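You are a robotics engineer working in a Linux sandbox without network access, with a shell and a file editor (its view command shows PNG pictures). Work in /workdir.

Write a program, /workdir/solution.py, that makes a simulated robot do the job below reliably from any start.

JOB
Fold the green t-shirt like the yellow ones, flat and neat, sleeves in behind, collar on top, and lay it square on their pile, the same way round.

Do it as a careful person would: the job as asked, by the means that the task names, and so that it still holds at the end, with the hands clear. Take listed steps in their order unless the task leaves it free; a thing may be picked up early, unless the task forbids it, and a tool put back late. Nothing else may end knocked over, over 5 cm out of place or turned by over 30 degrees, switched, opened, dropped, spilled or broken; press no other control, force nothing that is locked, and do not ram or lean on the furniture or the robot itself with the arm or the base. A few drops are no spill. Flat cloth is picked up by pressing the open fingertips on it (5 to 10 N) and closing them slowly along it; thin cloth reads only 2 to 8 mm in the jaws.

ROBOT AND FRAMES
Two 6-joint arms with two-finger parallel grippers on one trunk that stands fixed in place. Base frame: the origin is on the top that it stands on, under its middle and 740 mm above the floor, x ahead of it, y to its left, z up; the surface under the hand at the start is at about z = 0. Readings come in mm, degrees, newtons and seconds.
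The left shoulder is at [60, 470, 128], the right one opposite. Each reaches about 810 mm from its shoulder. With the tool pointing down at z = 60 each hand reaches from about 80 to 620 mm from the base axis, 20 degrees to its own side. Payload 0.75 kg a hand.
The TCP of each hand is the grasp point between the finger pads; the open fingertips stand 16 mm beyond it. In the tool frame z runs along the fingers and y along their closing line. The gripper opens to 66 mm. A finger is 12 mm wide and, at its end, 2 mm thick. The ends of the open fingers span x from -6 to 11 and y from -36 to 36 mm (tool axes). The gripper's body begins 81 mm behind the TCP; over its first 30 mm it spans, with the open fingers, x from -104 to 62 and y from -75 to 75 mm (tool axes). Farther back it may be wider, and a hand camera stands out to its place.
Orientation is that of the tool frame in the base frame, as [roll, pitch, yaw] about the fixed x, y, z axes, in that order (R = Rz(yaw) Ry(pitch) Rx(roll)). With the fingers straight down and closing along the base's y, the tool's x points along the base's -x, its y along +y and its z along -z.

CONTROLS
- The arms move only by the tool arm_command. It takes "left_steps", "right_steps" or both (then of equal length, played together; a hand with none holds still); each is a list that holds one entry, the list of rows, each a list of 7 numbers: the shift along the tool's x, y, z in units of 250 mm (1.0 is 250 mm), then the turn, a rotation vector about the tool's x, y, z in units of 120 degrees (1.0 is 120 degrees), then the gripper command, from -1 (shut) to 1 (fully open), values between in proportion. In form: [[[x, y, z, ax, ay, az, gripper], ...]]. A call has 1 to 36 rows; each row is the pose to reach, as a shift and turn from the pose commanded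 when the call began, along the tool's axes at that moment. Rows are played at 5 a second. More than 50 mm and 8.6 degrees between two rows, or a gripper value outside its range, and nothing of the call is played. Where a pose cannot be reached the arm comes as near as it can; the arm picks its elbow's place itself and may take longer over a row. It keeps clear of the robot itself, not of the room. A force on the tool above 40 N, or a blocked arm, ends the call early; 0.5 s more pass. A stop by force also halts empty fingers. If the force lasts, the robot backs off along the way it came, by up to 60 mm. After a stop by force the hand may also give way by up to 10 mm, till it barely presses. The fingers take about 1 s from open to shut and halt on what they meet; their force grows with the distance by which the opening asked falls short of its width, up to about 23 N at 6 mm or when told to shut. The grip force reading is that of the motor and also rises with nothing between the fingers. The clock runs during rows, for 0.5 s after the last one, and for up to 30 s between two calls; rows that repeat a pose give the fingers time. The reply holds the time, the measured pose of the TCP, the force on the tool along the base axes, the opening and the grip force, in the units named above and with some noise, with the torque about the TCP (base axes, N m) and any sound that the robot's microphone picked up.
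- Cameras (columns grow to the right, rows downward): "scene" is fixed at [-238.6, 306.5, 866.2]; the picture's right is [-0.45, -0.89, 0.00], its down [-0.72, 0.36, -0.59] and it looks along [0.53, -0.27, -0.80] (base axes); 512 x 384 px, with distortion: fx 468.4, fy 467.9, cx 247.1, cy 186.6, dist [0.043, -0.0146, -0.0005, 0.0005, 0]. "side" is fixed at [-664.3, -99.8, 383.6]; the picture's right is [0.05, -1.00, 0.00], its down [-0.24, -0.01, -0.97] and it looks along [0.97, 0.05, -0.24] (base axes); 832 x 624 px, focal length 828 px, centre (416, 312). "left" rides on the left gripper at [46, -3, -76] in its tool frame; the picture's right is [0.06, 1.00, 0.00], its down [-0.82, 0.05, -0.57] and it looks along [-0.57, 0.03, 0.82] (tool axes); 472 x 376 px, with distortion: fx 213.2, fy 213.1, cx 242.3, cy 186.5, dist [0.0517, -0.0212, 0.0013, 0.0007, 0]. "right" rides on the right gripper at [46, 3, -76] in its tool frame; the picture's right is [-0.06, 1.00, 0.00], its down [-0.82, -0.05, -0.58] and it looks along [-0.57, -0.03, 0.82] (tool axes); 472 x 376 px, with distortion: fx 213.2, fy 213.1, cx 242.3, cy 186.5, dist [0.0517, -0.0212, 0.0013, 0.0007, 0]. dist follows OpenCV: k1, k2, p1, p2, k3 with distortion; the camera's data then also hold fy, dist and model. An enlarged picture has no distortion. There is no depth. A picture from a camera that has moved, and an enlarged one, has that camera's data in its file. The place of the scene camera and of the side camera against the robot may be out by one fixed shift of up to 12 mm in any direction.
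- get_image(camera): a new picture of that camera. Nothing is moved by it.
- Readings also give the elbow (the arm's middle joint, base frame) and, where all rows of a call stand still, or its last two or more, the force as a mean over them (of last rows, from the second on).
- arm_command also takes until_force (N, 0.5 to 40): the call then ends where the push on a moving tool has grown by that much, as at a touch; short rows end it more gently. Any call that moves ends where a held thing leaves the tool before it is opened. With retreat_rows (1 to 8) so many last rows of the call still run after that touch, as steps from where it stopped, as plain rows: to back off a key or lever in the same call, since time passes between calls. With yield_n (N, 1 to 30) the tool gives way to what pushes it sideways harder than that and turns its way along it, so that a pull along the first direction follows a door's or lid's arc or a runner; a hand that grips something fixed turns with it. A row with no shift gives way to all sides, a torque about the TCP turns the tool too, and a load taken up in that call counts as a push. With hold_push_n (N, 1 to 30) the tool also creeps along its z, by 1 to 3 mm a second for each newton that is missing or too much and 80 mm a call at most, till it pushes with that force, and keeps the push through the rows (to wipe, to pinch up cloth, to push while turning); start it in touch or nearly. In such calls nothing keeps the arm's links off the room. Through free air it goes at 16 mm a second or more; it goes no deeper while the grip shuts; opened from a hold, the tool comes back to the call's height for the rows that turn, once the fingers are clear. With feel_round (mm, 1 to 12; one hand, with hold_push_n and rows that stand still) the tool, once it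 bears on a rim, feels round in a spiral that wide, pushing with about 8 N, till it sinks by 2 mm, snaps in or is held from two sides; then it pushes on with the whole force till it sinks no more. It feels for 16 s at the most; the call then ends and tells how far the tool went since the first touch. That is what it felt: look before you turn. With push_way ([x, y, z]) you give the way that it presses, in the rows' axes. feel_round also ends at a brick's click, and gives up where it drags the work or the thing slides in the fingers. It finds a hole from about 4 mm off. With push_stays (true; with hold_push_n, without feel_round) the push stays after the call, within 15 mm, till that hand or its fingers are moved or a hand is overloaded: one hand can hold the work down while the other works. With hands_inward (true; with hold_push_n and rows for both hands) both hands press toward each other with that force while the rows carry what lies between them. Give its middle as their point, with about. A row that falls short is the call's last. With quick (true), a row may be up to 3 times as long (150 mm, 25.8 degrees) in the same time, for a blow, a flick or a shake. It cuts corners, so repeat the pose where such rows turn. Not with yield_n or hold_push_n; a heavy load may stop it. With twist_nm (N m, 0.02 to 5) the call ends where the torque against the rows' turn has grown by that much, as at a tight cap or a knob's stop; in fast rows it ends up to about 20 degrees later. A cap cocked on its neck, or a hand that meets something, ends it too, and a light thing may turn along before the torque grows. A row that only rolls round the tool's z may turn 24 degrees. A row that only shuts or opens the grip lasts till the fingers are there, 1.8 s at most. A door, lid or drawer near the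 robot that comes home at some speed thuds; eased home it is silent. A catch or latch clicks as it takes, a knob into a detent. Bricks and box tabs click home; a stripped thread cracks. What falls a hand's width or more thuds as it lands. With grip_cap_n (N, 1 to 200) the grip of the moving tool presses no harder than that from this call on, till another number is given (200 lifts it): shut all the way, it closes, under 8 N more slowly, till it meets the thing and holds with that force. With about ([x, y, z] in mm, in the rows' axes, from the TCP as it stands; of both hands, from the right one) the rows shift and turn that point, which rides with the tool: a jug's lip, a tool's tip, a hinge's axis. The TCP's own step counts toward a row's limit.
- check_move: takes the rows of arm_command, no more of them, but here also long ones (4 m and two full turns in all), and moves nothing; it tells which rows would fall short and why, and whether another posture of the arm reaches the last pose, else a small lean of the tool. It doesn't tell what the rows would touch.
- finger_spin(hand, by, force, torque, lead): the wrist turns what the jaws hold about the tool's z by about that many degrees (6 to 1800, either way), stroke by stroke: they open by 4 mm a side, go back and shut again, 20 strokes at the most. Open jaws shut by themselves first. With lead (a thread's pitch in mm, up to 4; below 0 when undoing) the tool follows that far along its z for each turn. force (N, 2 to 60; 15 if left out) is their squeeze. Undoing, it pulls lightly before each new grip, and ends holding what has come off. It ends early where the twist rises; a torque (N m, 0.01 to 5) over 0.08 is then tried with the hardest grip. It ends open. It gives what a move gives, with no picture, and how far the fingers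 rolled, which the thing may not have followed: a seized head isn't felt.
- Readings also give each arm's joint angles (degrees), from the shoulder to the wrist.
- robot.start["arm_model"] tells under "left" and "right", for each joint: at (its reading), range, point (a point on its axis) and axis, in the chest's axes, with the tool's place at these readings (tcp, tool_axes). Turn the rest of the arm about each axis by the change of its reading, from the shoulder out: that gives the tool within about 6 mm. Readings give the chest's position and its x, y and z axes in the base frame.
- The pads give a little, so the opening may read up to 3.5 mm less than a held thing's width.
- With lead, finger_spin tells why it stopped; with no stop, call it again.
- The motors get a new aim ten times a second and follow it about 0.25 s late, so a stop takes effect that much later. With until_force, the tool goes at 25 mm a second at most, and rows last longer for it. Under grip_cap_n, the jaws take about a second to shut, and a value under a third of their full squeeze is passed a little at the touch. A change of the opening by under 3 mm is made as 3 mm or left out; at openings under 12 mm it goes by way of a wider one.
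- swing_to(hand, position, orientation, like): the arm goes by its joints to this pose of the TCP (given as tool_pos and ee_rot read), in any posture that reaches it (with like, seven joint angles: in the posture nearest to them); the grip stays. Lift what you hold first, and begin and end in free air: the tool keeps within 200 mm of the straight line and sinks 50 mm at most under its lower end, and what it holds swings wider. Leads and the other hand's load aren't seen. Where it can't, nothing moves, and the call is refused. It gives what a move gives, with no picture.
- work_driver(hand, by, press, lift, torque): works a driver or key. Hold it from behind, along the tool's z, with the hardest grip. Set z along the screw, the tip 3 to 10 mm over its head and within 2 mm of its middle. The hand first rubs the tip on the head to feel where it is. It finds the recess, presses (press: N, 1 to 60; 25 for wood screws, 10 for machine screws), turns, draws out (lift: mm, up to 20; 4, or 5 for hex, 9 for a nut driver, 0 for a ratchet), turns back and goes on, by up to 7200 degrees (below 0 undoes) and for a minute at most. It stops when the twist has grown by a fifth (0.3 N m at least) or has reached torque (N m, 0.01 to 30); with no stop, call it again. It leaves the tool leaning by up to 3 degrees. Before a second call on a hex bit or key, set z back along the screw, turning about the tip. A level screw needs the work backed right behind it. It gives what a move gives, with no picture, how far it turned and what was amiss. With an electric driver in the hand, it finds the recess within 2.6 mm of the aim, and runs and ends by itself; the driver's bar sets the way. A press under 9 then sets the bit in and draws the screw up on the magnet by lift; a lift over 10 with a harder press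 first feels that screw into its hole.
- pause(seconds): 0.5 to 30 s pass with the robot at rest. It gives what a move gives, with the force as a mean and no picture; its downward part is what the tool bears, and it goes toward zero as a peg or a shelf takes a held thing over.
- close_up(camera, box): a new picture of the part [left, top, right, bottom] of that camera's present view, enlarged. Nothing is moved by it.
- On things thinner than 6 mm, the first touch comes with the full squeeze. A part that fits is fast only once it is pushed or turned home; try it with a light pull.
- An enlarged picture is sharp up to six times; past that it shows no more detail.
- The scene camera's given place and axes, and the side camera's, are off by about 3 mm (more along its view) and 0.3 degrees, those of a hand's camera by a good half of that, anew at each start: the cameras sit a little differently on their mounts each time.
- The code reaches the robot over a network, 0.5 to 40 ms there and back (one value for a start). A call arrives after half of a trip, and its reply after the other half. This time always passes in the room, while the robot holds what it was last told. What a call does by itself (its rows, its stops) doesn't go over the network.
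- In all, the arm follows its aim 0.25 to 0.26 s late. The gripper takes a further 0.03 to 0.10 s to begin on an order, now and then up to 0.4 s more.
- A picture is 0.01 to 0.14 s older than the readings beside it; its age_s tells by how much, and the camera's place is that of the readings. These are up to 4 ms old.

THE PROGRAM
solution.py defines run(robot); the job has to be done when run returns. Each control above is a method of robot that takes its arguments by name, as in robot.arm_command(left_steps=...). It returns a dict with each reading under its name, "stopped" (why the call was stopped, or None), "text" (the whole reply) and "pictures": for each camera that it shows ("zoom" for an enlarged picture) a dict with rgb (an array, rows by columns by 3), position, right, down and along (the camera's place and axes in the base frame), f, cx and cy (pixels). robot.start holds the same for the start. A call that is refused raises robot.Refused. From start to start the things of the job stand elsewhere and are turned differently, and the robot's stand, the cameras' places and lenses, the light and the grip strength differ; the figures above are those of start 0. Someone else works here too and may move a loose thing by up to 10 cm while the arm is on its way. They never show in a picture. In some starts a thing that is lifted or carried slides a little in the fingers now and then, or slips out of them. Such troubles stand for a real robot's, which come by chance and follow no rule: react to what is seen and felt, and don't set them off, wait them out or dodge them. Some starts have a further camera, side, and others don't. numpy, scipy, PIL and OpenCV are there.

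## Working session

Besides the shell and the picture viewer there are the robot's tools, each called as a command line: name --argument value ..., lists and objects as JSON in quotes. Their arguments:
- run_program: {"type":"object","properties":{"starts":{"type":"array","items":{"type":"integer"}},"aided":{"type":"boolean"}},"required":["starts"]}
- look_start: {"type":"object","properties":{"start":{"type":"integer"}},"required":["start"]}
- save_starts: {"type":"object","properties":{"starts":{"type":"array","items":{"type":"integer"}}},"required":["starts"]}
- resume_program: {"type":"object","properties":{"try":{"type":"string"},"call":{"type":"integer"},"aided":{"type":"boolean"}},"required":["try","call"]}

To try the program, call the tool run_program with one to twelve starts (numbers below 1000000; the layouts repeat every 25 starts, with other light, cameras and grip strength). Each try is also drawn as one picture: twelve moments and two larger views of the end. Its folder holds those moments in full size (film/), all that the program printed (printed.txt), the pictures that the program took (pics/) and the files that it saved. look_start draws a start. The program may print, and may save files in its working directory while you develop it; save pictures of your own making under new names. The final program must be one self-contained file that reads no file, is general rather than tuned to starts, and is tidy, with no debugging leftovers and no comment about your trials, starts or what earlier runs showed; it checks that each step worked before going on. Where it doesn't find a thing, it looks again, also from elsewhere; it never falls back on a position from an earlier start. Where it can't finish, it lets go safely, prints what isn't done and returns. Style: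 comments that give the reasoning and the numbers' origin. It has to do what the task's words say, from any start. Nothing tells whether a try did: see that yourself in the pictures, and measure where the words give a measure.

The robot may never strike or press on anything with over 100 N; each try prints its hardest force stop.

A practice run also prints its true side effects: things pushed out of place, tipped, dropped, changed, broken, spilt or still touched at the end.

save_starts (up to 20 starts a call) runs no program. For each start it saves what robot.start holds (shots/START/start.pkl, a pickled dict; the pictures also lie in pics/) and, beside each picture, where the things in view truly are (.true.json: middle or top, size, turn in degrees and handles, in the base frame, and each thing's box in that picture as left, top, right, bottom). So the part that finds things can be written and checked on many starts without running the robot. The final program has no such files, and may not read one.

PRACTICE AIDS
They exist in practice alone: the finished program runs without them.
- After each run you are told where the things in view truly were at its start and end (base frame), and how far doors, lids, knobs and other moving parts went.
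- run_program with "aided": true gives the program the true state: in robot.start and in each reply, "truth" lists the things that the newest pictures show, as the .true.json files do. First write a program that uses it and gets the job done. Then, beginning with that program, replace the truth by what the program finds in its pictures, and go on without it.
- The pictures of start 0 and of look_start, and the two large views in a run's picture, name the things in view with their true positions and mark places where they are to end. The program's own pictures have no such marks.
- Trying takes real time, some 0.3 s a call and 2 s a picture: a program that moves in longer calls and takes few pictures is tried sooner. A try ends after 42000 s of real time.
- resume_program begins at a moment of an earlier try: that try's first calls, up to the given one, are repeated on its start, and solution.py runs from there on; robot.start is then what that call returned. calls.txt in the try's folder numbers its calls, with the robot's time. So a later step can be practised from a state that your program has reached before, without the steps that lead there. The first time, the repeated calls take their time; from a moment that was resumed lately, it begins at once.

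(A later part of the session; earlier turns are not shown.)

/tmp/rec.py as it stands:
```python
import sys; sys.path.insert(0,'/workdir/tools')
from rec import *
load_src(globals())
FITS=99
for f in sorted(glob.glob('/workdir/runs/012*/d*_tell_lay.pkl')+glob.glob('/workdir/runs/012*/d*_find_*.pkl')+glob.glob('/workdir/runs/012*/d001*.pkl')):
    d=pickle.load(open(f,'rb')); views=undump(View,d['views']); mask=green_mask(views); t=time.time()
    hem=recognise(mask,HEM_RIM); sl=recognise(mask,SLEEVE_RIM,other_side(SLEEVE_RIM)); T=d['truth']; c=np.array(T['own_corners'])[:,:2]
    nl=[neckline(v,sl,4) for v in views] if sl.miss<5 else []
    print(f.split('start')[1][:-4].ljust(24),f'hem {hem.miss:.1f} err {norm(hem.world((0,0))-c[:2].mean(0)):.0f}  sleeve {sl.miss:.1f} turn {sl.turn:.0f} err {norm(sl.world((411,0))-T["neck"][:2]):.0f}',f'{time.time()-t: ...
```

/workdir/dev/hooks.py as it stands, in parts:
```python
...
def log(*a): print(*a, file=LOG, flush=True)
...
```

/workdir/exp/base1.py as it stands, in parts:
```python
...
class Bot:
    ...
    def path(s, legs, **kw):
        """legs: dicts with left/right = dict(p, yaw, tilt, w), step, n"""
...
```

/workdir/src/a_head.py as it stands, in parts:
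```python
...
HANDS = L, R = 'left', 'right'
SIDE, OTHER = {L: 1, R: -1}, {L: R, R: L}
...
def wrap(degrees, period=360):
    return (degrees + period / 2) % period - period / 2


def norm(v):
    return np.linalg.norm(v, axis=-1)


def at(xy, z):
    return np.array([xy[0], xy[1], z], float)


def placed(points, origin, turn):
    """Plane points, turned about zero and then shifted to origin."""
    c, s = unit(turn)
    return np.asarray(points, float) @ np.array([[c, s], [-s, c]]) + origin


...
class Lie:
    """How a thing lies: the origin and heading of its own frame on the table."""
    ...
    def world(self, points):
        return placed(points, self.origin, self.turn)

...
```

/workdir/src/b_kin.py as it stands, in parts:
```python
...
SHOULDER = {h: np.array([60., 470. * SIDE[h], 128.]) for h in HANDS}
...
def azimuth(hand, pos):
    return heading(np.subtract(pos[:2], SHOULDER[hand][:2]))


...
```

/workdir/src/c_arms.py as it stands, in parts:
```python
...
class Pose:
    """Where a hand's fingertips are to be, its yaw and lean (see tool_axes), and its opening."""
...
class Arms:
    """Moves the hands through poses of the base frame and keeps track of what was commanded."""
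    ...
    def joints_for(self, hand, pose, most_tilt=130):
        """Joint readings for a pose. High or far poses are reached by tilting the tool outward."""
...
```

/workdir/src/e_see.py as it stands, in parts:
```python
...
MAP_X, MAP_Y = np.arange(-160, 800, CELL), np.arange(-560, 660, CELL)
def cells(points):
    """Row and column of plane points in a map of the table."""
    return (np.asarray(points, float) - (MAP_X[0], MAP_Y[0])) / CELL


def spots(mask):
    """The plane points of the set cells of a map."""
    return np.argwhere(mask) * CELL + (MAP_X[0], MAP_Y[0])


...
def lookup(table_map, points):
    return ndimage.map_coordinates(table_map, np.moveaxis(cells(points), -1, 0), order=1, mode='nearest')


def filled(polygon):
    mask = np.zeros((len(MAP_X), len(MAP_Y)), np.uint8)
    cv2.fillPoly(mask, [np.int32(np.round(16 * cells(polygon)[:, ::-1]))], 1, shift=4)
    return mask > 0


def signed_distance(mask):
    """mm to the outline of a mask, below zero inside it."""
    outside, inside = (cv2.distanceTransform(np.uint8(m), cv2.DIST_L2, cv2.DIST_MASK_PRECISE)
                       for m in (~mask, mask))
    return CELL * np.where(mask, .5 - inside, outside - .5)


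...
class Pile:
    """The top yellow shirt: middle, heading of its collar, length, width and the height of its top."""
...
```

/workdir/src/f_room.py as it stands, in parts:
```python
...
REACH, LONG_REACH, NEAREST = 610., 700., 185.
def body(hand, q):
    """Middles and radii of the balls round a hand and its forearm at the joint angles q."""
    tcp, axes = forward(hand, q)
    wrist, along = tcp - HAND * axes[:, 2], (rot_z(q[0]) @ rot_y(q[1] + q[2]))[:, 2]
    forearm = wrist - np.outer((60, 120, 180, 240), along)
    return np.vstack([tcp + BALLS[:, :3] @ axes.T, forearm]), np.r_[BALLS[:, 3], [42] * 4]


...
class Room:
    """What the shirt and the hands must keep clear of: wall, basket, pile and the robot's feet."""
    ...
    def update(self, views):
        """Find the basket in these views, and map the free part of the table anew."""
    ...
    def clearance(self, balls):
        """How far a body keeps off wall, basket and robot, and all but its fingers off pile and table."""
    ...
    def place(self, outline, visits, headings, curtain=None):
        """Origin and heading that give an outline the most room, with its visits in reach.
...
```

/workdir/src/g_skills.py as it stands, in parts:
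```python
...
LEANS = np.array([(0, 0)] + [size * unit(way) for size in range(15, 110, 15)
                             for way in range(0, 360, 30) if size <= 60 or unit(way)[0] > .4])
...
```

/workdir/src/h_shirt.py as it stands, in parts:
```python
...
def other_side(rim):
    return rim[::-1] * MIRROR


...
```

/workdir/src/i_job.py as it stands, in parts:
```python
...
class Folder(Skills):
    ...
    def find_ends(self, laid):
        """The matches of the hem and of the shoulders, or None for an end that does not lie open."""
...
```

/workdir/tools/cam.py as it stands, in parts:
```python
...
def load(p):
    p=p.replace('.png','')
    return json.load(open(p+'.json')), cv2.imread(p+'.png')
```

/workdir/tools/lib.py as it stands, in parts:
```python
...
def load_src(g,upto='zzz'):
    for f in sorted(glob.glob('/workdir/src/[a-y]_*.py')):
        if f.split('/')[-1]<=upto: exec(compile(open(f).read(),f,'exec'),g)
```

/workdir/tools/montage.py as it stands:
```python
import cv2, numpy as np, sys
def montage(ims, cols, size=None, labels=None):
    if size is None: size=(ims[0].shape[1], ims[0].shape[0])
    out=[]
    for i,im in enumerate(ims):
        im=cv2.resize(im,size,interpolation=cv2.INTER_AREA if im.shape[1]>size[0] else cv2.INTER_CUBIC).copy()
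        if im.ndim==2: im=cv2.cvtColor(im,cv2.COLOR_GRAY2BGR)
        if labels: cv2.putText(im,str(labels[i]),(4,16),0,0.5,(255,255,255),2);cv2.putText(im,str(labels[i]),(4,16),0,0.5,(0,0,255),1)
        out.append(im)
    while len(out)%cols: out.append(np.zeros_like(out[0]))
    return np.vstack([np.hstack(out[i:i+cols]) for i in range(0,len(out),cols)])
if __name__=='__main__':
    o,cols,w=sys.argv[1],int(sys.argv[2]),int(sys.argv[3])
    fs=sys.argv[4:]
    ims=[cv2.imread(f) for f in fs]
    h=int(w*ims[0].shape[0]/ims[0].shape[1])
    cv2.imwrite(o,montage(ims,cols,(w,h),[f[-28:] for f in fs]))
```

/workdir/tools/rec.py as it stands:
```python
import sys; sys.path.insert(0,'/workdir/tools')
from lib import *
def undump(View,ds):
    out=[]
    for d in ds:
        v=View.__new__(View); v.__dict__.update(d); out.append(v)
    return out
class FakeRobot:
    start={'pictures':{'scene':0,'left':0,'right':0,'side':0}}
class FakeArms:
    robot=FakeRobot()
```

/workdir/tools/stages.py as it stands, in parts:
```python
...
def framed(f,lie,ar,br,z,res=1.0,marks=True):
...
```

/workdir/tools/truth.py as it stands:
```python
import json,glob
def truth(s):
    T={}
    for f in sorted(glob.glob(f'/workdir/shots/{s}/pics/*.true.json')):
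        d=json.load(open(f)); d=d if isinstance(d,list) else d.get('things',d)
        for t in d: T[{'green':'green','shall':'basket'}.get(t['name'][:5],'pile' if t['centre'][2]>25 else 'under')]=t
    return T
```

```bash
cd /workdir && cat tools/lib.py | head -20; cat > tools/reach2.py <<'E'
import sys; sys.path.insert(0,'/workdir/tools')
from lib import load_src; from truth import truth
load_src(globals())
A=Arms.__new__(Arms); A.offsets={h:np.zeros(6) for h in HANDS}
fuse=lambda *a:np.zeros((len(MAP_X),len(MAP_Y)))
def room_for(c,h,bk):
    r=Room.__new__(Room); p=Pile.__new__(Pile); p.middle,p.heading,p.length,p.width,p.top=np.array(c,float),h,222,184,42; r.pile=p; r.far=bk[0]+180
    r.to_basket=signed_distance(filled(np.array(bk)+np.array([(-120,-155),(120,-155),(120,155),(-120,155)]))); r.update([]); return r
def best(r,hand,tip,yaw):
    g=-99
    for lean in placed(LEANS,0,azimuth(hand,tip)):
        q=A.joints_for(hand,Pose(tip,yaw,lean),0)
        if q is not None: g=max(g,r.clearance(body(hand,q)))
    return g
ims=[]
for s in range(25):
    T=truth(s); p=T.get('pile') or dict(centre=[58,-198],yaw=-68)
    h=wrap(p['yaw']+90); c=np.array(p['centre'][:2]); r=room_for(c,h,T['basket']['centre'][:2]); out=[]
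    im=np.uint8(np.where(r.free[...,None]>0,(230,230,230),(120,120,120))).copy(); px=lambda p:np.int32(cells(p)[...,::-1])
    for near,heads,col in((L,range(-60,6,5),(0,130,0)),(R,range(-5,76,5),(0,0,220))):
        a={near:-101,OTHER[near]:69}
        over={k:next((o for o in range(130,0,-5) if best(r,k,at(placed((a[k],-o),c,h),242),h)>5),0) for k in HANDS}
        ends=[int(min(best(r,k,at(placed((a[k],b),c,h),z),h) for k in HANDS)) for b,z in((100,447),(76,68))]
        o=np.array([(435,60),(385,170),(312,235),(245,190),(196,160)]); o=np.vstack([o,other_side(o)])
        vis=[(near,(214,100),REACH+40),(OTHER[near],(372,100),REACH+40)]+[(k,(206,SIDE[k]*152),LONG_REACH) for k in HANDS]
        lie=r.place(o,vis,heads,{k:np.array([471,SIDE[k]*152]) for k in HANDS}); W=lie.world(o); cv2.polylines(im,[px(W)],True,col,2)
        out.append(f"near {near[0]}: L{over[L]:4d} R{over[R]:4d} gaps {ends} turn {lie.turn:3d} free {lookup(r.free,spots(filled(W))).min():4.0f} reach {[int(norm(lie.world(q)-SHOULDER[k][:2])) for k,q,_ in vis[:2]]}")
    print(f"{s:2d} {c} {h:4.0f}",' | '.join(out),flush=True)
    im=im[::-1,::-1].copy(); cv2.putText(im,str(s),(5,25),0,.9,(0,0,0),2); ims.append(im)
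from montage import montage
cv2.imwrite('/workdir/view/places.png',montage(ims,5,(366,288)))
E
python3 tools/reach2.py
```

```text
import sys,glob,pickle,time; sys.path.insert(0,'/workdir/tools')
def load_src(g,upto='zzz'):
    for f in sorted(glob.glob('/workdir/src/[a-y]_*.py')):
        if f.split('/')[-1]<=upto: exec(compile(open(f).read(),f,'exec'),g)
 0 [ 108. -197.]   -1 near l: L 125 R 130 gaps [113, 21] turn -60 free   27 reach [365, 634] | near r: L 130 R 130 gaps [125, 58] turn  45 free   32 reach [499, 407]
 1 [ 128. -239.]   27 near l: L  55 R 130 gaps [92, 30] turn   5 free   56 reach [562, 621] | near r: L 120 R 130 gaps [180, 81] turn  20 free   93 reach [549, 522]
 2 [ 184. -238.]   -9 near l: L 115 R 130 gaps [180, 68] turn   5 free   24 reach [569, 632] | near r: L  65 R 130 gaps [166, 79] turn  10 free   36 reach [549, 614]
 3 [  60. -239.]  -13 near l: L  75 R 130 gaps [102, 16] turn -60 free   52 reach [407, 615] | near r: L  80 R 130 gaps [124, 72] turn  55 free   62 reach [421, 449]
 4 [  58 -198]   22 near l: L  80 R 130 gaps [34, 27] turn   0 free   89 reach [542, 607] | near r: L 130 R 130 gaps [119, 60] turn  35 free   88 reach [492, 470]
 5 [  78. -233.]   22 near l: L  50 R 130 gaps [53, 20] turn   5 free   81 reach [549, 602] | near r: L 125 R 130 gaps [159, 63] turn  35 free   92 reach [492, 470]
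 6 [ 111. -215.]   23 near l: L  90 R 130 gaps [79, 23] turn   5 free   66 reach [565, 611] | near r: L 130 R 130 gaps [157, 81] turn  20 free   99 reach [553, 512]
 7 [ 105. -251.]  -17 near l: L  85 R 130 gaps [149, 41] turn   5 free   52 reach [549, 602] | near r: L  60 R 130 gaps [163, 72] turn  35 free   76 reach [506, 458]
 8 [ 144. -177.]   -9 near l: L 130 R 130 gaps [147, 37] turn   5 free   44 reach [562, 621] | near r: L 130 R 130 gaps [154, 44] turn   5 free   66 reach [602, 587]
 9 [ 166. -239.]   -4 near l: L 105 R 130 gaps [179, 65] turn -60 free   42 reach [391, 623] | near r: L  75 R 130 gaps [173, 80] turn  25 free   37 reach [573, 462]
10 [ 197. -137.]    9 near l: L 130 R 130 gaps [157, 52] turn   5 free   24 reach [573, 637] | near r: L 130 R 130 gaps [172, 55] turn  10 free   43 reach [615, 563]
11 [ 153. -191.]   18 near l: L 120 R 130 gaps [140, 32] turn   5 free   44 reach [566, 627] | near r: L 130 R 130 gaps [159, 78] turn  20 free   69 reach [548, 538]
12 [ 179. -202.]  -15 near l: L 130 R 130 gaps [186, 60] turn -60 free   26 reach [365, 634] | near r: L 105 R 130 gaps [178, 73] turn  10 free   36 reach [612, 557]
13 [ 196. -228.]   15 near l: L  80 R 130 gaps [151, 48] turn   5 free   24 reach [573, 637] | near r: L  95 R 130 gaps [199, 95] turn  15 free   43 reach [534, 592]
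14 [ 205. -200.]    0 near l: L 130 R 130 gaps [185, 65] turn -60 free   26 reach [370, 628] | near r: L 105 R 130 gaps [198, 81] turn   5 free   36 reach [622, 589]
15 [ 101. -222.]   -1 near l: L  90 R 130 gaps [117, 24] turn   5 free   79 reach [559, 601] | near r: L 105 R 130 gaps [137, 73] turn   5 free  100 reach [578, 581]
16 [ 134. -237.]  -19 near l: L 115 R 130 gaps [172, 44] turn   5 free   49 reach [562, 621] | near r: L  70 R 130 gaps [164, 73] turn  30 free   61 reach [501, 526]
17 [  94. -188.]   17 near l: L 120 R 130 gaps [94, 26] turn   5 free   67 reach [542, 607] | near r: L 130 R 130 gaps [117, 78] turn   0 free   73 reach [603, 558]
18 [ 206. -258.]   -6 near l: L  90 R 130 gaps [162, 73] turn -60 free   51 reach [402, 621] | near r: L  45 R 130 gaps [167, 74] turn  15 free   38 reach [626, 477]
19 [ 217. -245.]    3 near l: L  85 R 130 gaps [161, 75] turn -60 free   48 reach [402, 621] | near r: L  60 R 130 gaps [168, 79] turn  10 free   31 reach [615, 563]
20 [ 150. -204.]   28 near l: L  95 R 130 gaps [106, 23] turn   5 free   16 reach [549, 617] | near r: L 130 R 130 gaps [177, 83] turn  30 free   53 reach [537, 462]
21 [ 116. -195.]    2 near l: L 130 R 130 gaps [117, 25] turn   5 free   59 reach [542, 607] | near r: L 130 R 130 gaps [129, 61] turn   5 free   67 reach [589, 549]
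22 [ 204. -217.]   24 near l: L  80 R 130 gaps [153, 52] turn -60 free   20 reach [360, 630] | near r: L 115 R 130 gaps [193, 97] turn  15 free   43 reach [598, 535]
23 [ 106. -224.]  -17 near l: L 100 R 130 gaps [140, 31] turn -60 free   28 reach [413, 609] | near r: L  90 R 130 gaps [152, 65] turn  50 free   44 reach [466, 414]
24 [ 230. -156.]   23 near l: L 130 R 130 gaps [172, 59] turn -60 free   -1 reach [333, 642] | near r: L 130 R 130 gaps [205, 75] turn  10 free   15 reach [632, 559]
```

View /workdir/view/places.png

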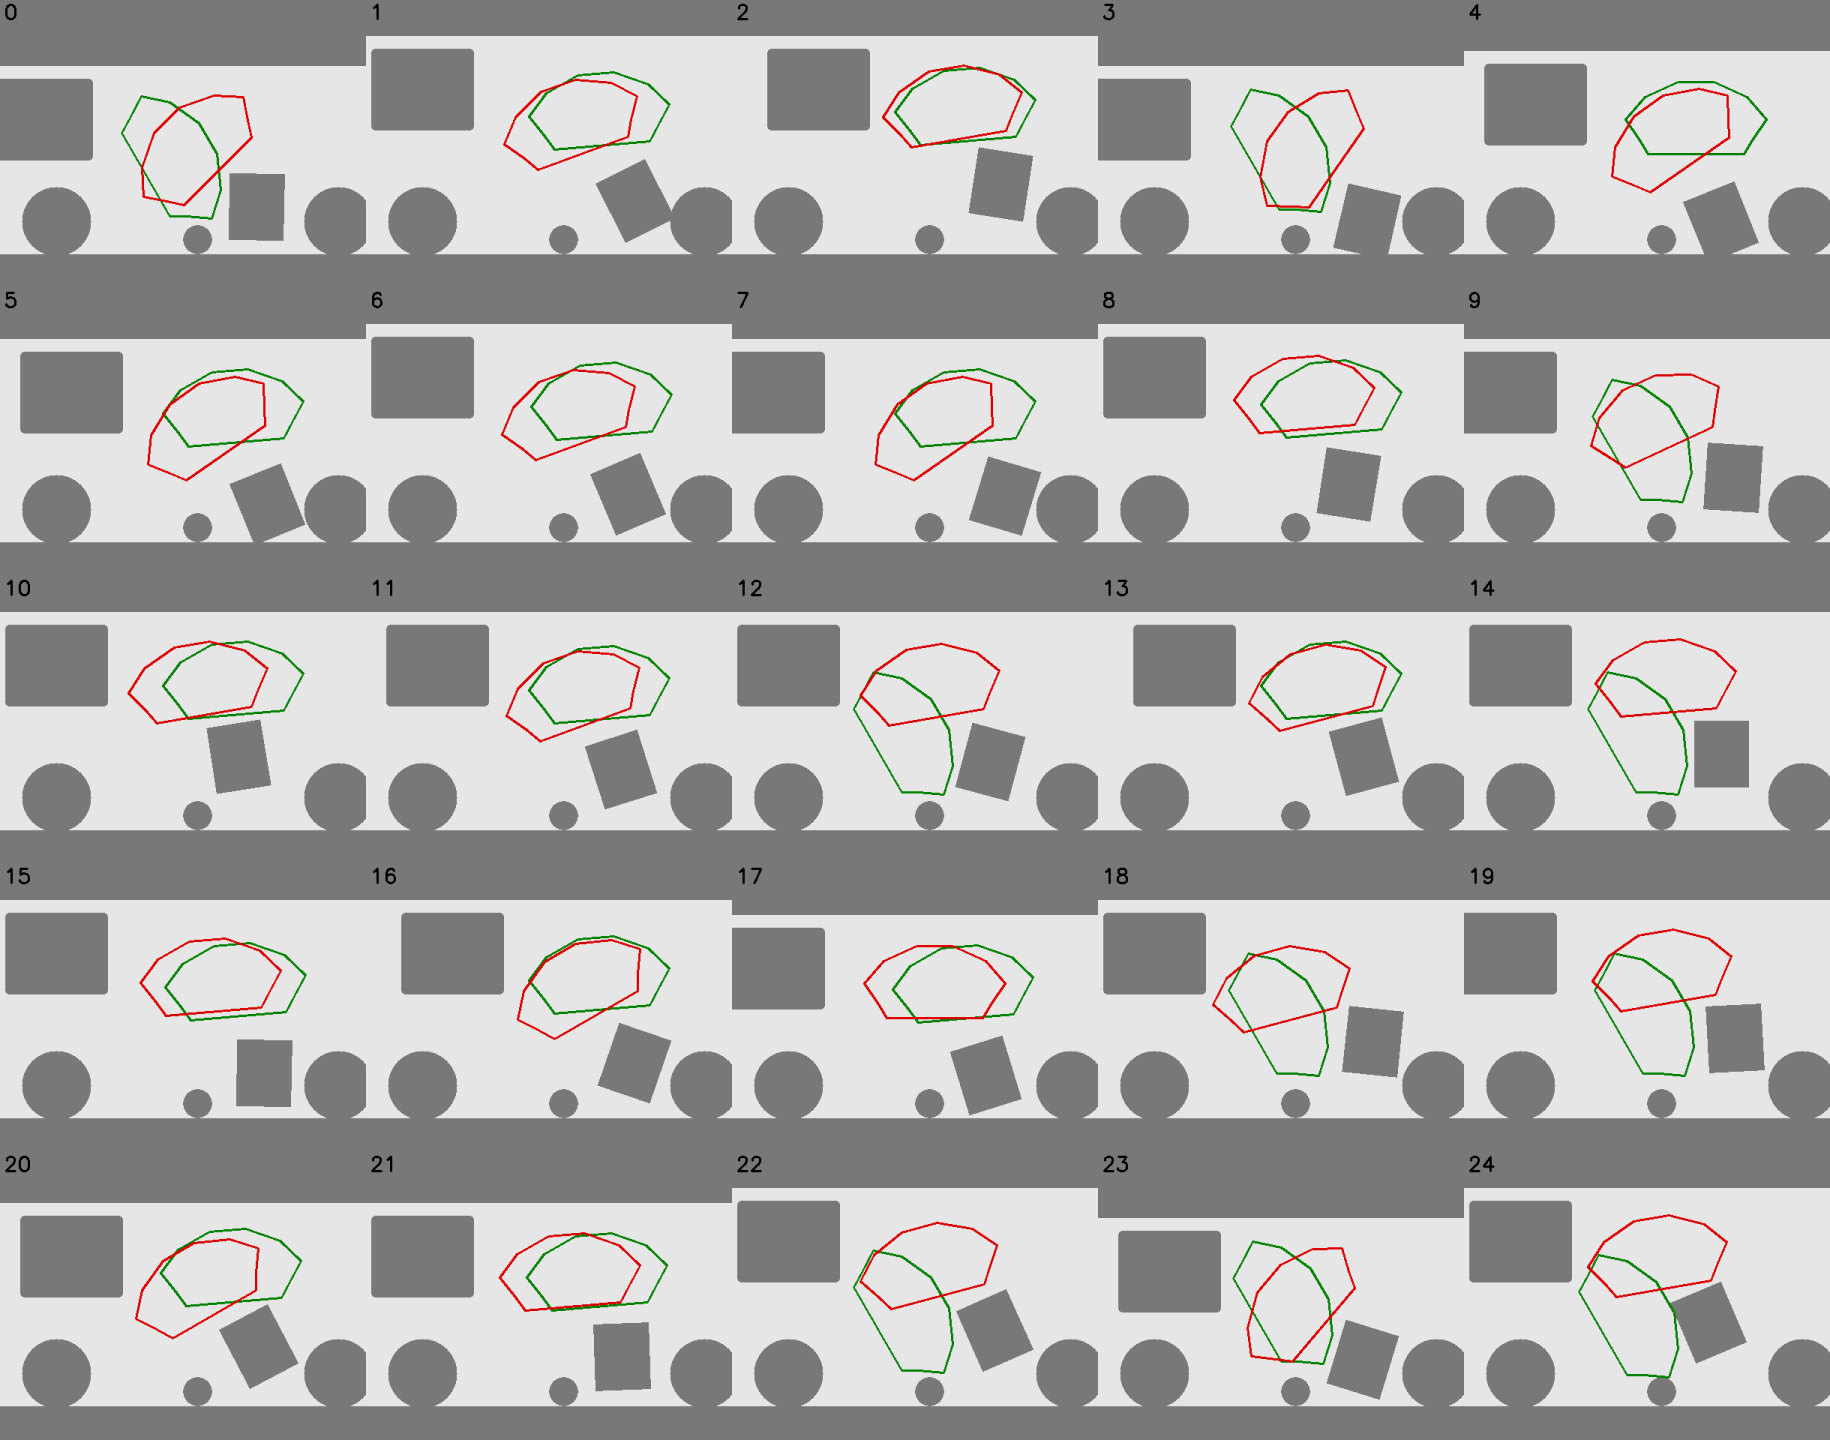

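```bash
cd /workdir && cat tools/stages.py | head -30; python3 tools/stages.py 016 2>&1 | cut -c1-420; cat tools/top.py | head -30
```

```text
"""stages.py RUN [starts]: per start the flat state, the strip, the tucked strip, the packet and the end, each in its own frame"""
import sys; sys.path.insert(0,'/workdir/tools')
from top import *
import glob
def framed(f,lie,ar,br,z,res=1.0,marks=True):
    d=pickle.load(open(f,'rb')); views=undump(View,d['views']); xs,ys=np.arange(ar[1],ar[0],-res),np.arange(br[1],br[0],-res)
    g=plane(xs,ys,z); g[...,:2]=lie.world(g[...,:2]); tot=0; W=1e-30
    for v in views:
        rgb,seen=v.sample(g); b=rgb.max(-1); robot=(b<30)|((b<110)&(saturation(rgb)<.3))|(rgb[...,2]>rgb[...,1]); seen&=~(robot&(greenness(rgb)<.5))
        ray=g-np.float32(v.pos); f2=(ray*ray).sum(-1); w=seen*np.float64(v.focal[0]**2*ray[...,2]**4/f2**3)**3; tot=tot+w[...,None]*rgb; W=W+w
    im=np.uint8(np.clip(tot/W[...,None]*1.35,0,255))[...,::-1].copy(); px=lambda p:tuple(np.int32([(br[1]-p[1])/res,(ar[1]-p[0])/res]).tolist())
    t=d['truth']
    if t and marks:
        for i,c in enumerate(t['own_corners']+[t['neck']]): q=lie.own(np.array(c[:2])); cv2.circle(im,px(q),3,(0,0,255),-1); cv2.putText(im,'0123n'[i],px(q+(0,-6)),0,.6,(255,255,255),2)
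    cv2.putText(im,f.split('start')[-1][:8],(5,22),0,.7,(255,255,255),2); return im,px,d
if __name__=='__main__':
  rows=[]
  for d in sorted(glob.glob(f'/workdir/runs/{sys.argv[1]}_start*')):
    if len(sys.argv)>2 and d.split('start')[-1] not in sys.argv[2:]: continue
    fs=sorted(glob.glob(d+'/d*find_strip.pkl'))
    if not fs: continue
    fe=[f for f in sorted(glob.glob(d+'/d*find_ends.pkl')) if f<fs[-1]][-1]; o=pickle.load(open(fe,'rb'))['out']; fs=[f for f in fs if f>fe][:3]
    row=[framed(fe,Lie(*o[1][1:3]),(-40,460),(-270,270),4,1.1)[0]]
    for f in fs:
        o=pickle.load(open(f,'rb'))['out']
        if o is None: continue
        b,px,_=framed(f,Lie(*o[1:3]),(-40,460),(-190,190),10,1.1)
        cv2.rectangle(b,px((o[4]['length'],94)),px((0,-94)),(255,0,0),1); row.append(b)
    fi=sorted(glob.glob(d+'/d*inspect.pkl'))
    if fi:
8
"""top.py out cols files...: fused top views of dumps, with the true corners."""
import sys; sys.path.insert(0,'/workdir/tools')
from rec import *
import os
load_src(globals())
from montage import montage
def ortho(views,xs,ys,z=4,power=3):
    grid=plane(xs,ys,z); tot=0; W=1e-30
    for v in views:
        rgb,seen=v.sample(grid); b=rgb.max(-1); robot=(b<30)|((b<110)&(saturation(rgb)<.3))|(rgb[...,2]>rgb[...,1]); seen&=~(robot&(greenness(rgb)<.5))
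        ray=grid-np.float32(v.pos); f2=(ray*ray).sum(-1); w=seen*np.float64(v.focal[0]**2*ray[...,2]**4/f2**3)**power; tot=tot+w[...,None]*rgb; W=W+w
    return np.uint8(np.clip(tot/W[...,None]*1.25,0,255))
def draw(f,res=1.3,box=eval(os.environ.get("BOX","(20,700,-400,420)"))):
    d=pickle.load(open(f,'rb')); views=[v for v in undump(View,d["views"]) if not os.environ.get("NOSCENE") or v.camera!="scene"]; xs,ys=np.arange(box[1],box[0],-res),np.arange(box[3],box[2],-res)
    im=ortho(views,xs,ys)[...,::-1].copy(); px=lambda p:tuple(np.int32([(box[3]-p[1])/res,(box[1]-p[0])/res]).tolist())
    t=d['truth']
    if t:
        for i,c in enumerate(t['own_corners']+[t['neck']]): cv2.circle(im,px(c),3,(0,0,255),-1); cv2.putText(im,'0123n'[i],px(np.add(c[:2],(0,-6))),0,.6,(255,255,255),2)
    cv2.putText(im,f.split('start')[-1][:-4],(5,22),0,.7,(255,255,255),2); return im
if __name__=='__main__':
    ims=[draw(f) for f in sys.argv[3:]]; c=int(sys.argv[2]); w=min(1900//c,900); cv2.imwrite(sys.argv[1],montage(ims,c,(w,w*ims[0].shape[0]//ims[0].shape[1])))
```

```bash
cd /workdir && python3 - <<'E'
import glob,re,sys,ast
sys.path.insert(0,'tools')
from truth import truth
import numpy as np
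# did the pile ever move?
for f in sorted(glob.glob('runs/01[2-6]*/log.txt')):
    t=open(f).read(); m=re.findall(r"PILE .*?'centre': (\[.*?\]).*?'yaw': ([-\d.]+)",t); s=int(re.search(r'start(\d+)',f).group(1))%25; p=truth(s).get('pile')
    if m and p:
        d=np.array(ast.literal_eval(m[-1][0]))-p['centre']
        if np.linalg.norm(d)>5: print(f,d,float(m[-1][1])-p['yaw'])
E
grep -h -c 'left the tool' runs/01[2-6]*/log.txt | paste -sd' '; grep -h SETBACK runs/01[3-6]*/log.txt | sed 's/^ *//; s/\[.*//; s/row [0-9]*/row/' | cut -c1-110 | sort | uniq -c | sort -rn | head -30
```

```text
runs/015_start510/log.txt [-51. -29.   0.] -6.0
runs/015_start512/log.txt [-6. -4.  0.] 0.0
runs/015_start514/log.txt [-20. -19.   0.] 1.0
runs/016_start602/log.txt [-10. -11.   0.] -3.0
runs/016_start616/log.txt [-27.  14.   0.] -12.0
0 2 0 0 0 2 0 0 0 0 0 0 1 0 0 0 0 0 0 0 0 0 0 0 0 0 0 0 0 0 0 2 1 0 2 0 0 1 0 0 1 0 1 0 0 0 0 0 0 0 1 0 1 0 0 0 0 0 0 0
      7 SETBACK a corner of the shirt is not where it should be
      6 SETBACK the shirt would not lie flat on its back
      6 SETBACK the cloth could not be pinched
      4 SETBACK the way of a hand is not free
      4 SETBACK the right hand cannot reach 
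      4 SETBACK a hand fell short of its aim
      2 SETBACK stopped in row (left hand): the force on the tool passed its limit at 52 N (the readings are from afte
      2 SETBACK stopped in row (left hand): the force on the tool passed its limit at 49 N (the readings are from afte
      1 SETBACK the right hand has lost the cloth
      1 SETBACK stopped in row (right hand): the held thing left the tool; the commanded pose is now the measured one
      1 SETBACK stopped in row (left hand): the force on the tool passed its limit at 40 N (the readings are from afte
      1 SETBACK no two corners of the shirt were found
```

```bash
cd /workdir && python3 - <<'E'
import glob,pickle
for r in ('015_start510','015_start514','016_start602','016_start616','015_start512'):
    last=None
    for f in sorted(glob.glob(f'runs/{r}/d*.pkl')):
        d=pickle.load(open(f,'rb')); p=d['pile']
        if p and (last is None or max(abs(a-b) for a,b in zip(p['centre'],last))>3): print(r,f.split('/')[-1],d['t'],p['centre'],p['yaw'],{h:v['tip'].round().tolist() for h,v in d['poses'].items()}); last=p['centre']
E
for d in runs/016_*; do echo $d $(grep -E '^ {0,6}(> (take_corner|trail|lay_doubled|lay_by_[a-z]*|swap_hands|fold_sides|let_go)|< find_ends|< find_collar)|SETBACK' $d/log.txt | sed -E 's/ *> ([a-z_]*) .* t=([0-9]*) .*/\1@\2/; s/ *< find_ends/=/; s/Lie\(\[[^]]*\],//g; s/ *< find_collar/collar/; s/ *SETBACK (.{25}).*/!\1/' | tr '\n' ' '); done
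```

```text
015_start510 d001_get_bearings.pkl 20.2 [197.0, -137.0, 31.0] -81.0 {'left': [380.0, 240.0, 350.0], 'right': [380.0, -240.0, 350.0]}
015_start510 d018_find_ends.pkl 127.8 [189.0, -140.0, 31.0] -82.0 {'left': [380.0, 240.0, 350.0], 'right': [380.0, -240.0, 350.0]}
015_start510 d020_pinch.pkl 138.2 [182.0, -141.0, 31.0] -83.0 {'left': [331.0, 117.0, 35.0], 'right': [323.0, -146.0, 33.0]}
015_start510 d033_find_strip.pkl 192.2 [146.0, -166.0, 31.0] -87.0 {'left': [226.0, 148.0, 282.0], 'right': [380.0, -240.0, 350.0]}
015_start514 d001_get_bearings.pkl 19.3 [205.0, -200.0, 31.0] -90.0 {'left': [380.0, 240.0, 350.0], 'right': [380.0, -240.0, 350.0]}
015_start514 d033_find_strip.pkl 181.3 [185.0, -219.0, 31.0] -89.0 {'left': [234.0, 127.0, 282.0], 'right': [380.0, -240.0, 350.0]}
016_start602 d001_get_bearings.pkl 19.1 [184.0, -238.0, 31.0] -99.0 {'left': [380.0, 240.0, 350.0], 'right': [380.0, -240.0, 350.0]}
016_start602 d017_pinch.pkl 130.8 [177.0, -244.0, 33.0] -99.0 {'left': [646.0, 150.0, 46.0], 'right': [300.0, -153.0, 31.0]}
016_start602 d023_pinch.pkl 163.6 [174.0, -249.0, 31.0] -102.0 {'left': [340.0, 99.0, 38.0], 'right': [290.0, -155.0, 33.0]}
016_start616 d001_get_bearings.pkl 19.7 [134.0, -237.0, 31.0] -109.0 {'left': [380.0, 240.0, 350.0], 'right': [380.0, -240.0, 350.0]}
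016_start616 d044_pinch.pkl 267.6 [107.0, -223.0, 31.0] -121.0 {'left': [380.0, 300.0, 330.0], 'right': [239.0, -167.0, 27.0]}
015_start512 d001_get_bearings.pkl 19.8 [179.0, -202.0, 31.0] -105.0 {'left': [380.0, 240.0, 350.0], 'right': [380.0, -240.0, 350.0]}
015_start512 d033_find_strip.pkl 192.8 [173.0, -206.0, 31.0] -105.0 {'left': [242.0, 125.0, 282.0], 'right': [380.0, -240.0, 350.0]}
runs/016_start600 = (None,None) take_corner@46 trail@61 trail@93 lay_doubled@110 = (None,None) take_corner@126 trail@141 lay_doubled@160 = (None,None) take_corner@175 trail@191 trail@217 lay_doubled@234 = (None,-156.6,m2.9)) lay_by_sleeves@250 lay_doubled@262 = (None,None) take_corner@278
runs/016_start601 = (None,None) take_corner@46 trail@63 lay_doubled@82 = (None,141.4,m2.0)) lay_by_sleeves@99 lay_doubled@110 = (-3.6,m3.5),None) lay_by_hem@125 = (None,-11.6,m2.4)) lay_by_shoulders@154 = (-34.1,m3.6),-34.3,m1.5)) collar -18 fold_sides@186
runs/016_start602 = (None,None) take_corner@44 trail@60 lay_doubled@103 = (None,128.2,m3.6)) lay_by_sleeves@118 lay_doubled@131 = (-12.5,m2.4),None) lay_by_hem@149 = (-10.1,m2.4),-11.8,m1.8)) collar -18 fold_sides@182 collar -10
runs/016_start603 = (None,None) take_corner@46 trail@61 lay_doubled@81 = (None,144.0,m2.5)) lay_by_sleeves@96 lay_doubled@109 = (0.8,m2.1),None) lay_by_hem@127 = (None,-45.3,m3.1)) lay_by_shoulders@157 = (None,-43.4,m1.8)) take_corner@185 trail@200 lay_doubled@220 = (-59.1,m4.7),None) lay_by_hem@238 = (None,-38.7,m2.8)) lay_by_shoulders@270
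runs/016_start604 = (None,None) take_corner@45 trail@83 trail@111 lay_doubled@130 = (-16.3,m1.9),None) lay_by_hem@145 = (-46.8,m1.8),-45.3,m2.7)) collar -12 fold_sides@191 collar -18
runs/016_start609 = (None,None) take_corner@45 trail@66 lay_doubled@85 = (None,141.8,m1.9)) lay_by_sleeves@102 lay_doubled@113 = (9.1,m1.0),None) lay_by_hem@128 = (-38.9,m1.4),-39.2,m1.7)) collar 2 fold_sides@157 collar -18
runs/016_start613 = (None,None) take_corner@45 trail@61 lay_doubled@80 = (None,None) take_corner@96 trail@111 lay_doubled@131 = (None,-157.0,m3.9)) lay_by_sleeves@147 lay_doubled@158 = (None,-137.1,m4.4)) take_corner@174 trail@189 lay_doubled@209 = (None,-118.0,m4.2)) lay_by_sleeves@227 !a corner of the shirt is let_go@227 = (None,-118.0,m4.2)) take_corner@232 trail@246 lay_doubled@267
runs/016_start615 = (None,None) take_corner@46 trail@60 lay_doubled@80 = (None,137.9,m2.4)) lay_by_sleeves@97 lay_doubled@110 = (-0.3,m1.7),None) lay_by_hem@128 = (-12.2,m1.9),-15.5,m3.3)) collar -20 fold_sides@157
runs/016_start616 = (None,None) take_corner@46 trail@64 lay_doubled@83 = (None,None) take_corner@99 trail@114 lay_doubled@133 = (None,None) take_corner@149 trail@167 lay_doubled@186 = (None,None) take_corner@202 trail@217 lay_doubled@237 = (None,None) take_corner@253 trail@268 lay_doubled@287
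runs/016_start617 = (None,None) take_corner@45 trail@60 trail@87 lay_doubled@106 = (None,-134.1,m2.6)) lay_by_sleeves@122 lay_doubled@135 = (10.0,m4.6),None) lay_by_hem@153 = (-37.6,m1.3),-36.3,m2.7)) collar -16 fold_sides@182
runs/016_start619 = (None,None) take_corner@46 trail@62 trail@87 lay_doubled@107 = (None,-146.7,m1.8)) lay_by_sleeves@126 lay_doubled@136 = (5.2,m3.7),None) lay_by_hem@152 = (-28.4,m3.0),-30.3,m2.7)) collar -18 fold_sides@180 collar 6
runs/016_start622 = (None,None) take_corner@46 trail@63 trail@89 lay_doubled@114 = (-1.9,m2.3),None) lay_by_hem@130 = (-22.1,m2.2),-20.3,m2.0)) collar -2 fold_sides@159 !the right hand has lost t let_go@304
```

```bash
cd /workdir && f=""; for s in 600 613 616 603; do f="$f $(ls runs/016_start$s/d*find_ends.pkl | sed -n '2,6p')"; done; echo $f | wc -w; BOX="(-60,700,-400,420)" python3 tools/top.py view/top.jpg 5 $f
```

```text
18
```

View /workdir/view/top.jpg

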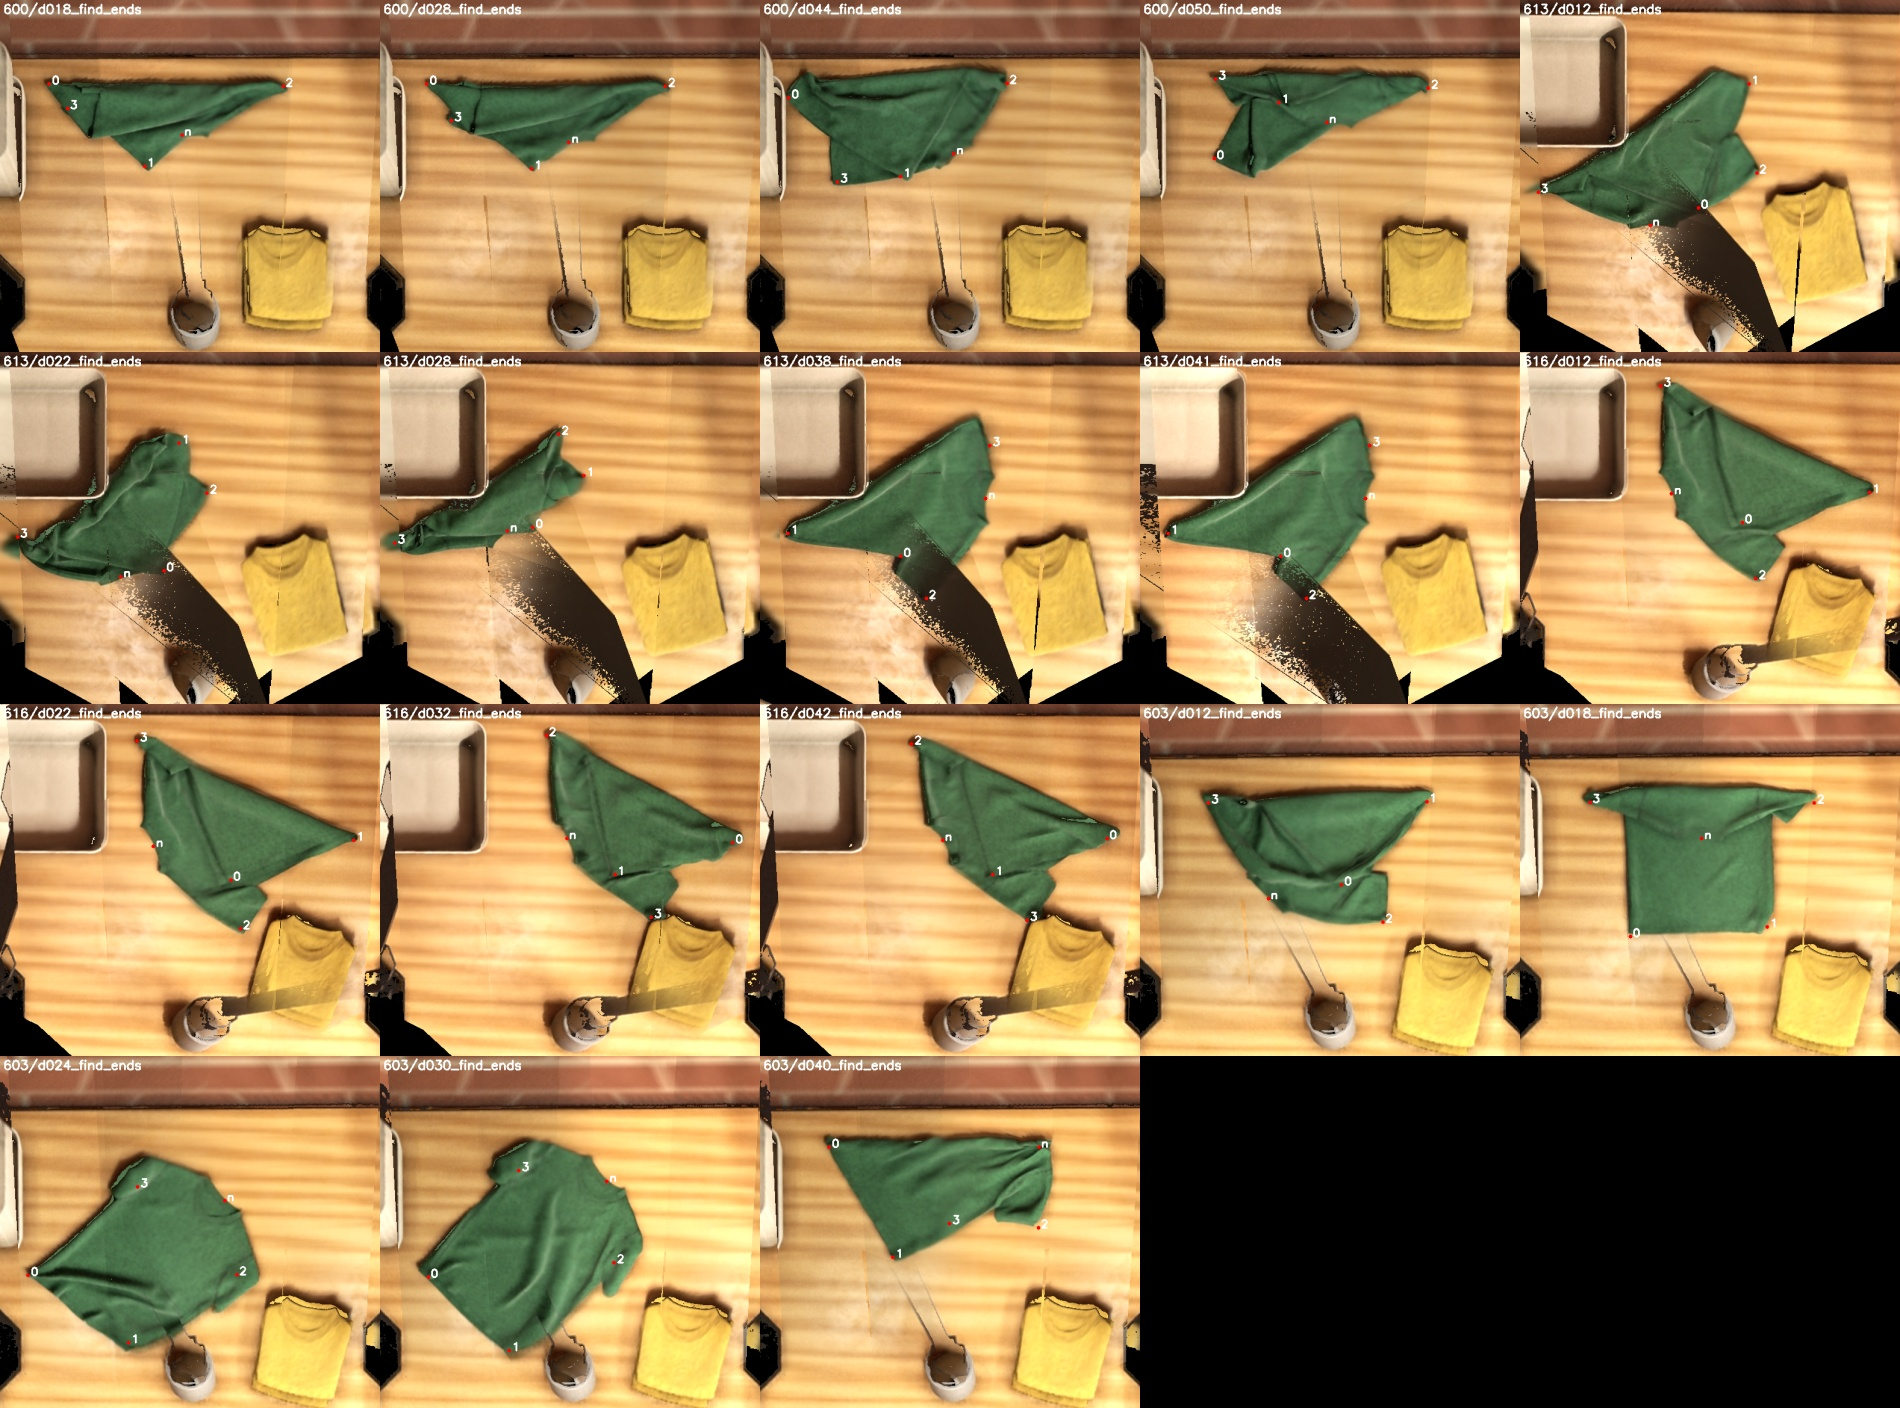

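```bash
cd /workdir && cat > tools/waists.py <<'E'
import sys; sys.path.insert(0,'/workdir/tools')
from stages import *
ims=[]
for run in sorted(glob.glob('/workdir/runs/01[456]_start*')):
    fs=sorted(glob.glob(run+'/d*find_ends.pkl'))
    for f in fs:
        d=pickle.load(open(f,'rb')); o=d['out']
        if o and o[0] and d['args']==[]:
            lie=Lie(*o[0][1:3]); im,px,_=framed(f,lie,(-40,400),(-290,290),4,1.9)
            for s in(1,-1): cv2.line(im,px((187,s*142)),px((217,s*142)),(0,0,255),2)
            cv2.putText(im,f"{lie.turn:.0f} m{o[0][4]['miss']:.1f}",(5,225),0,.5,(255,255,255),2); ims.append(im)
print(len(ims)); cv2.imwrite('/workdir/view/top.jpg',montage(ims[:42],6,(306,232)))
E
python3 tools/waists.py
```

```text
Traceback (most recent call last):
  File "/workdir/tools/waists.py", line 11, in <module>
    cv2.putText(im,f"{lie.turn:.0f} m{o[0][4]['miss']:.1f}",(5,225),0,.5,(255,255,255),2); ims.append(im)
                                      ~~~~^^^
IndexError: tuple index out of range
```

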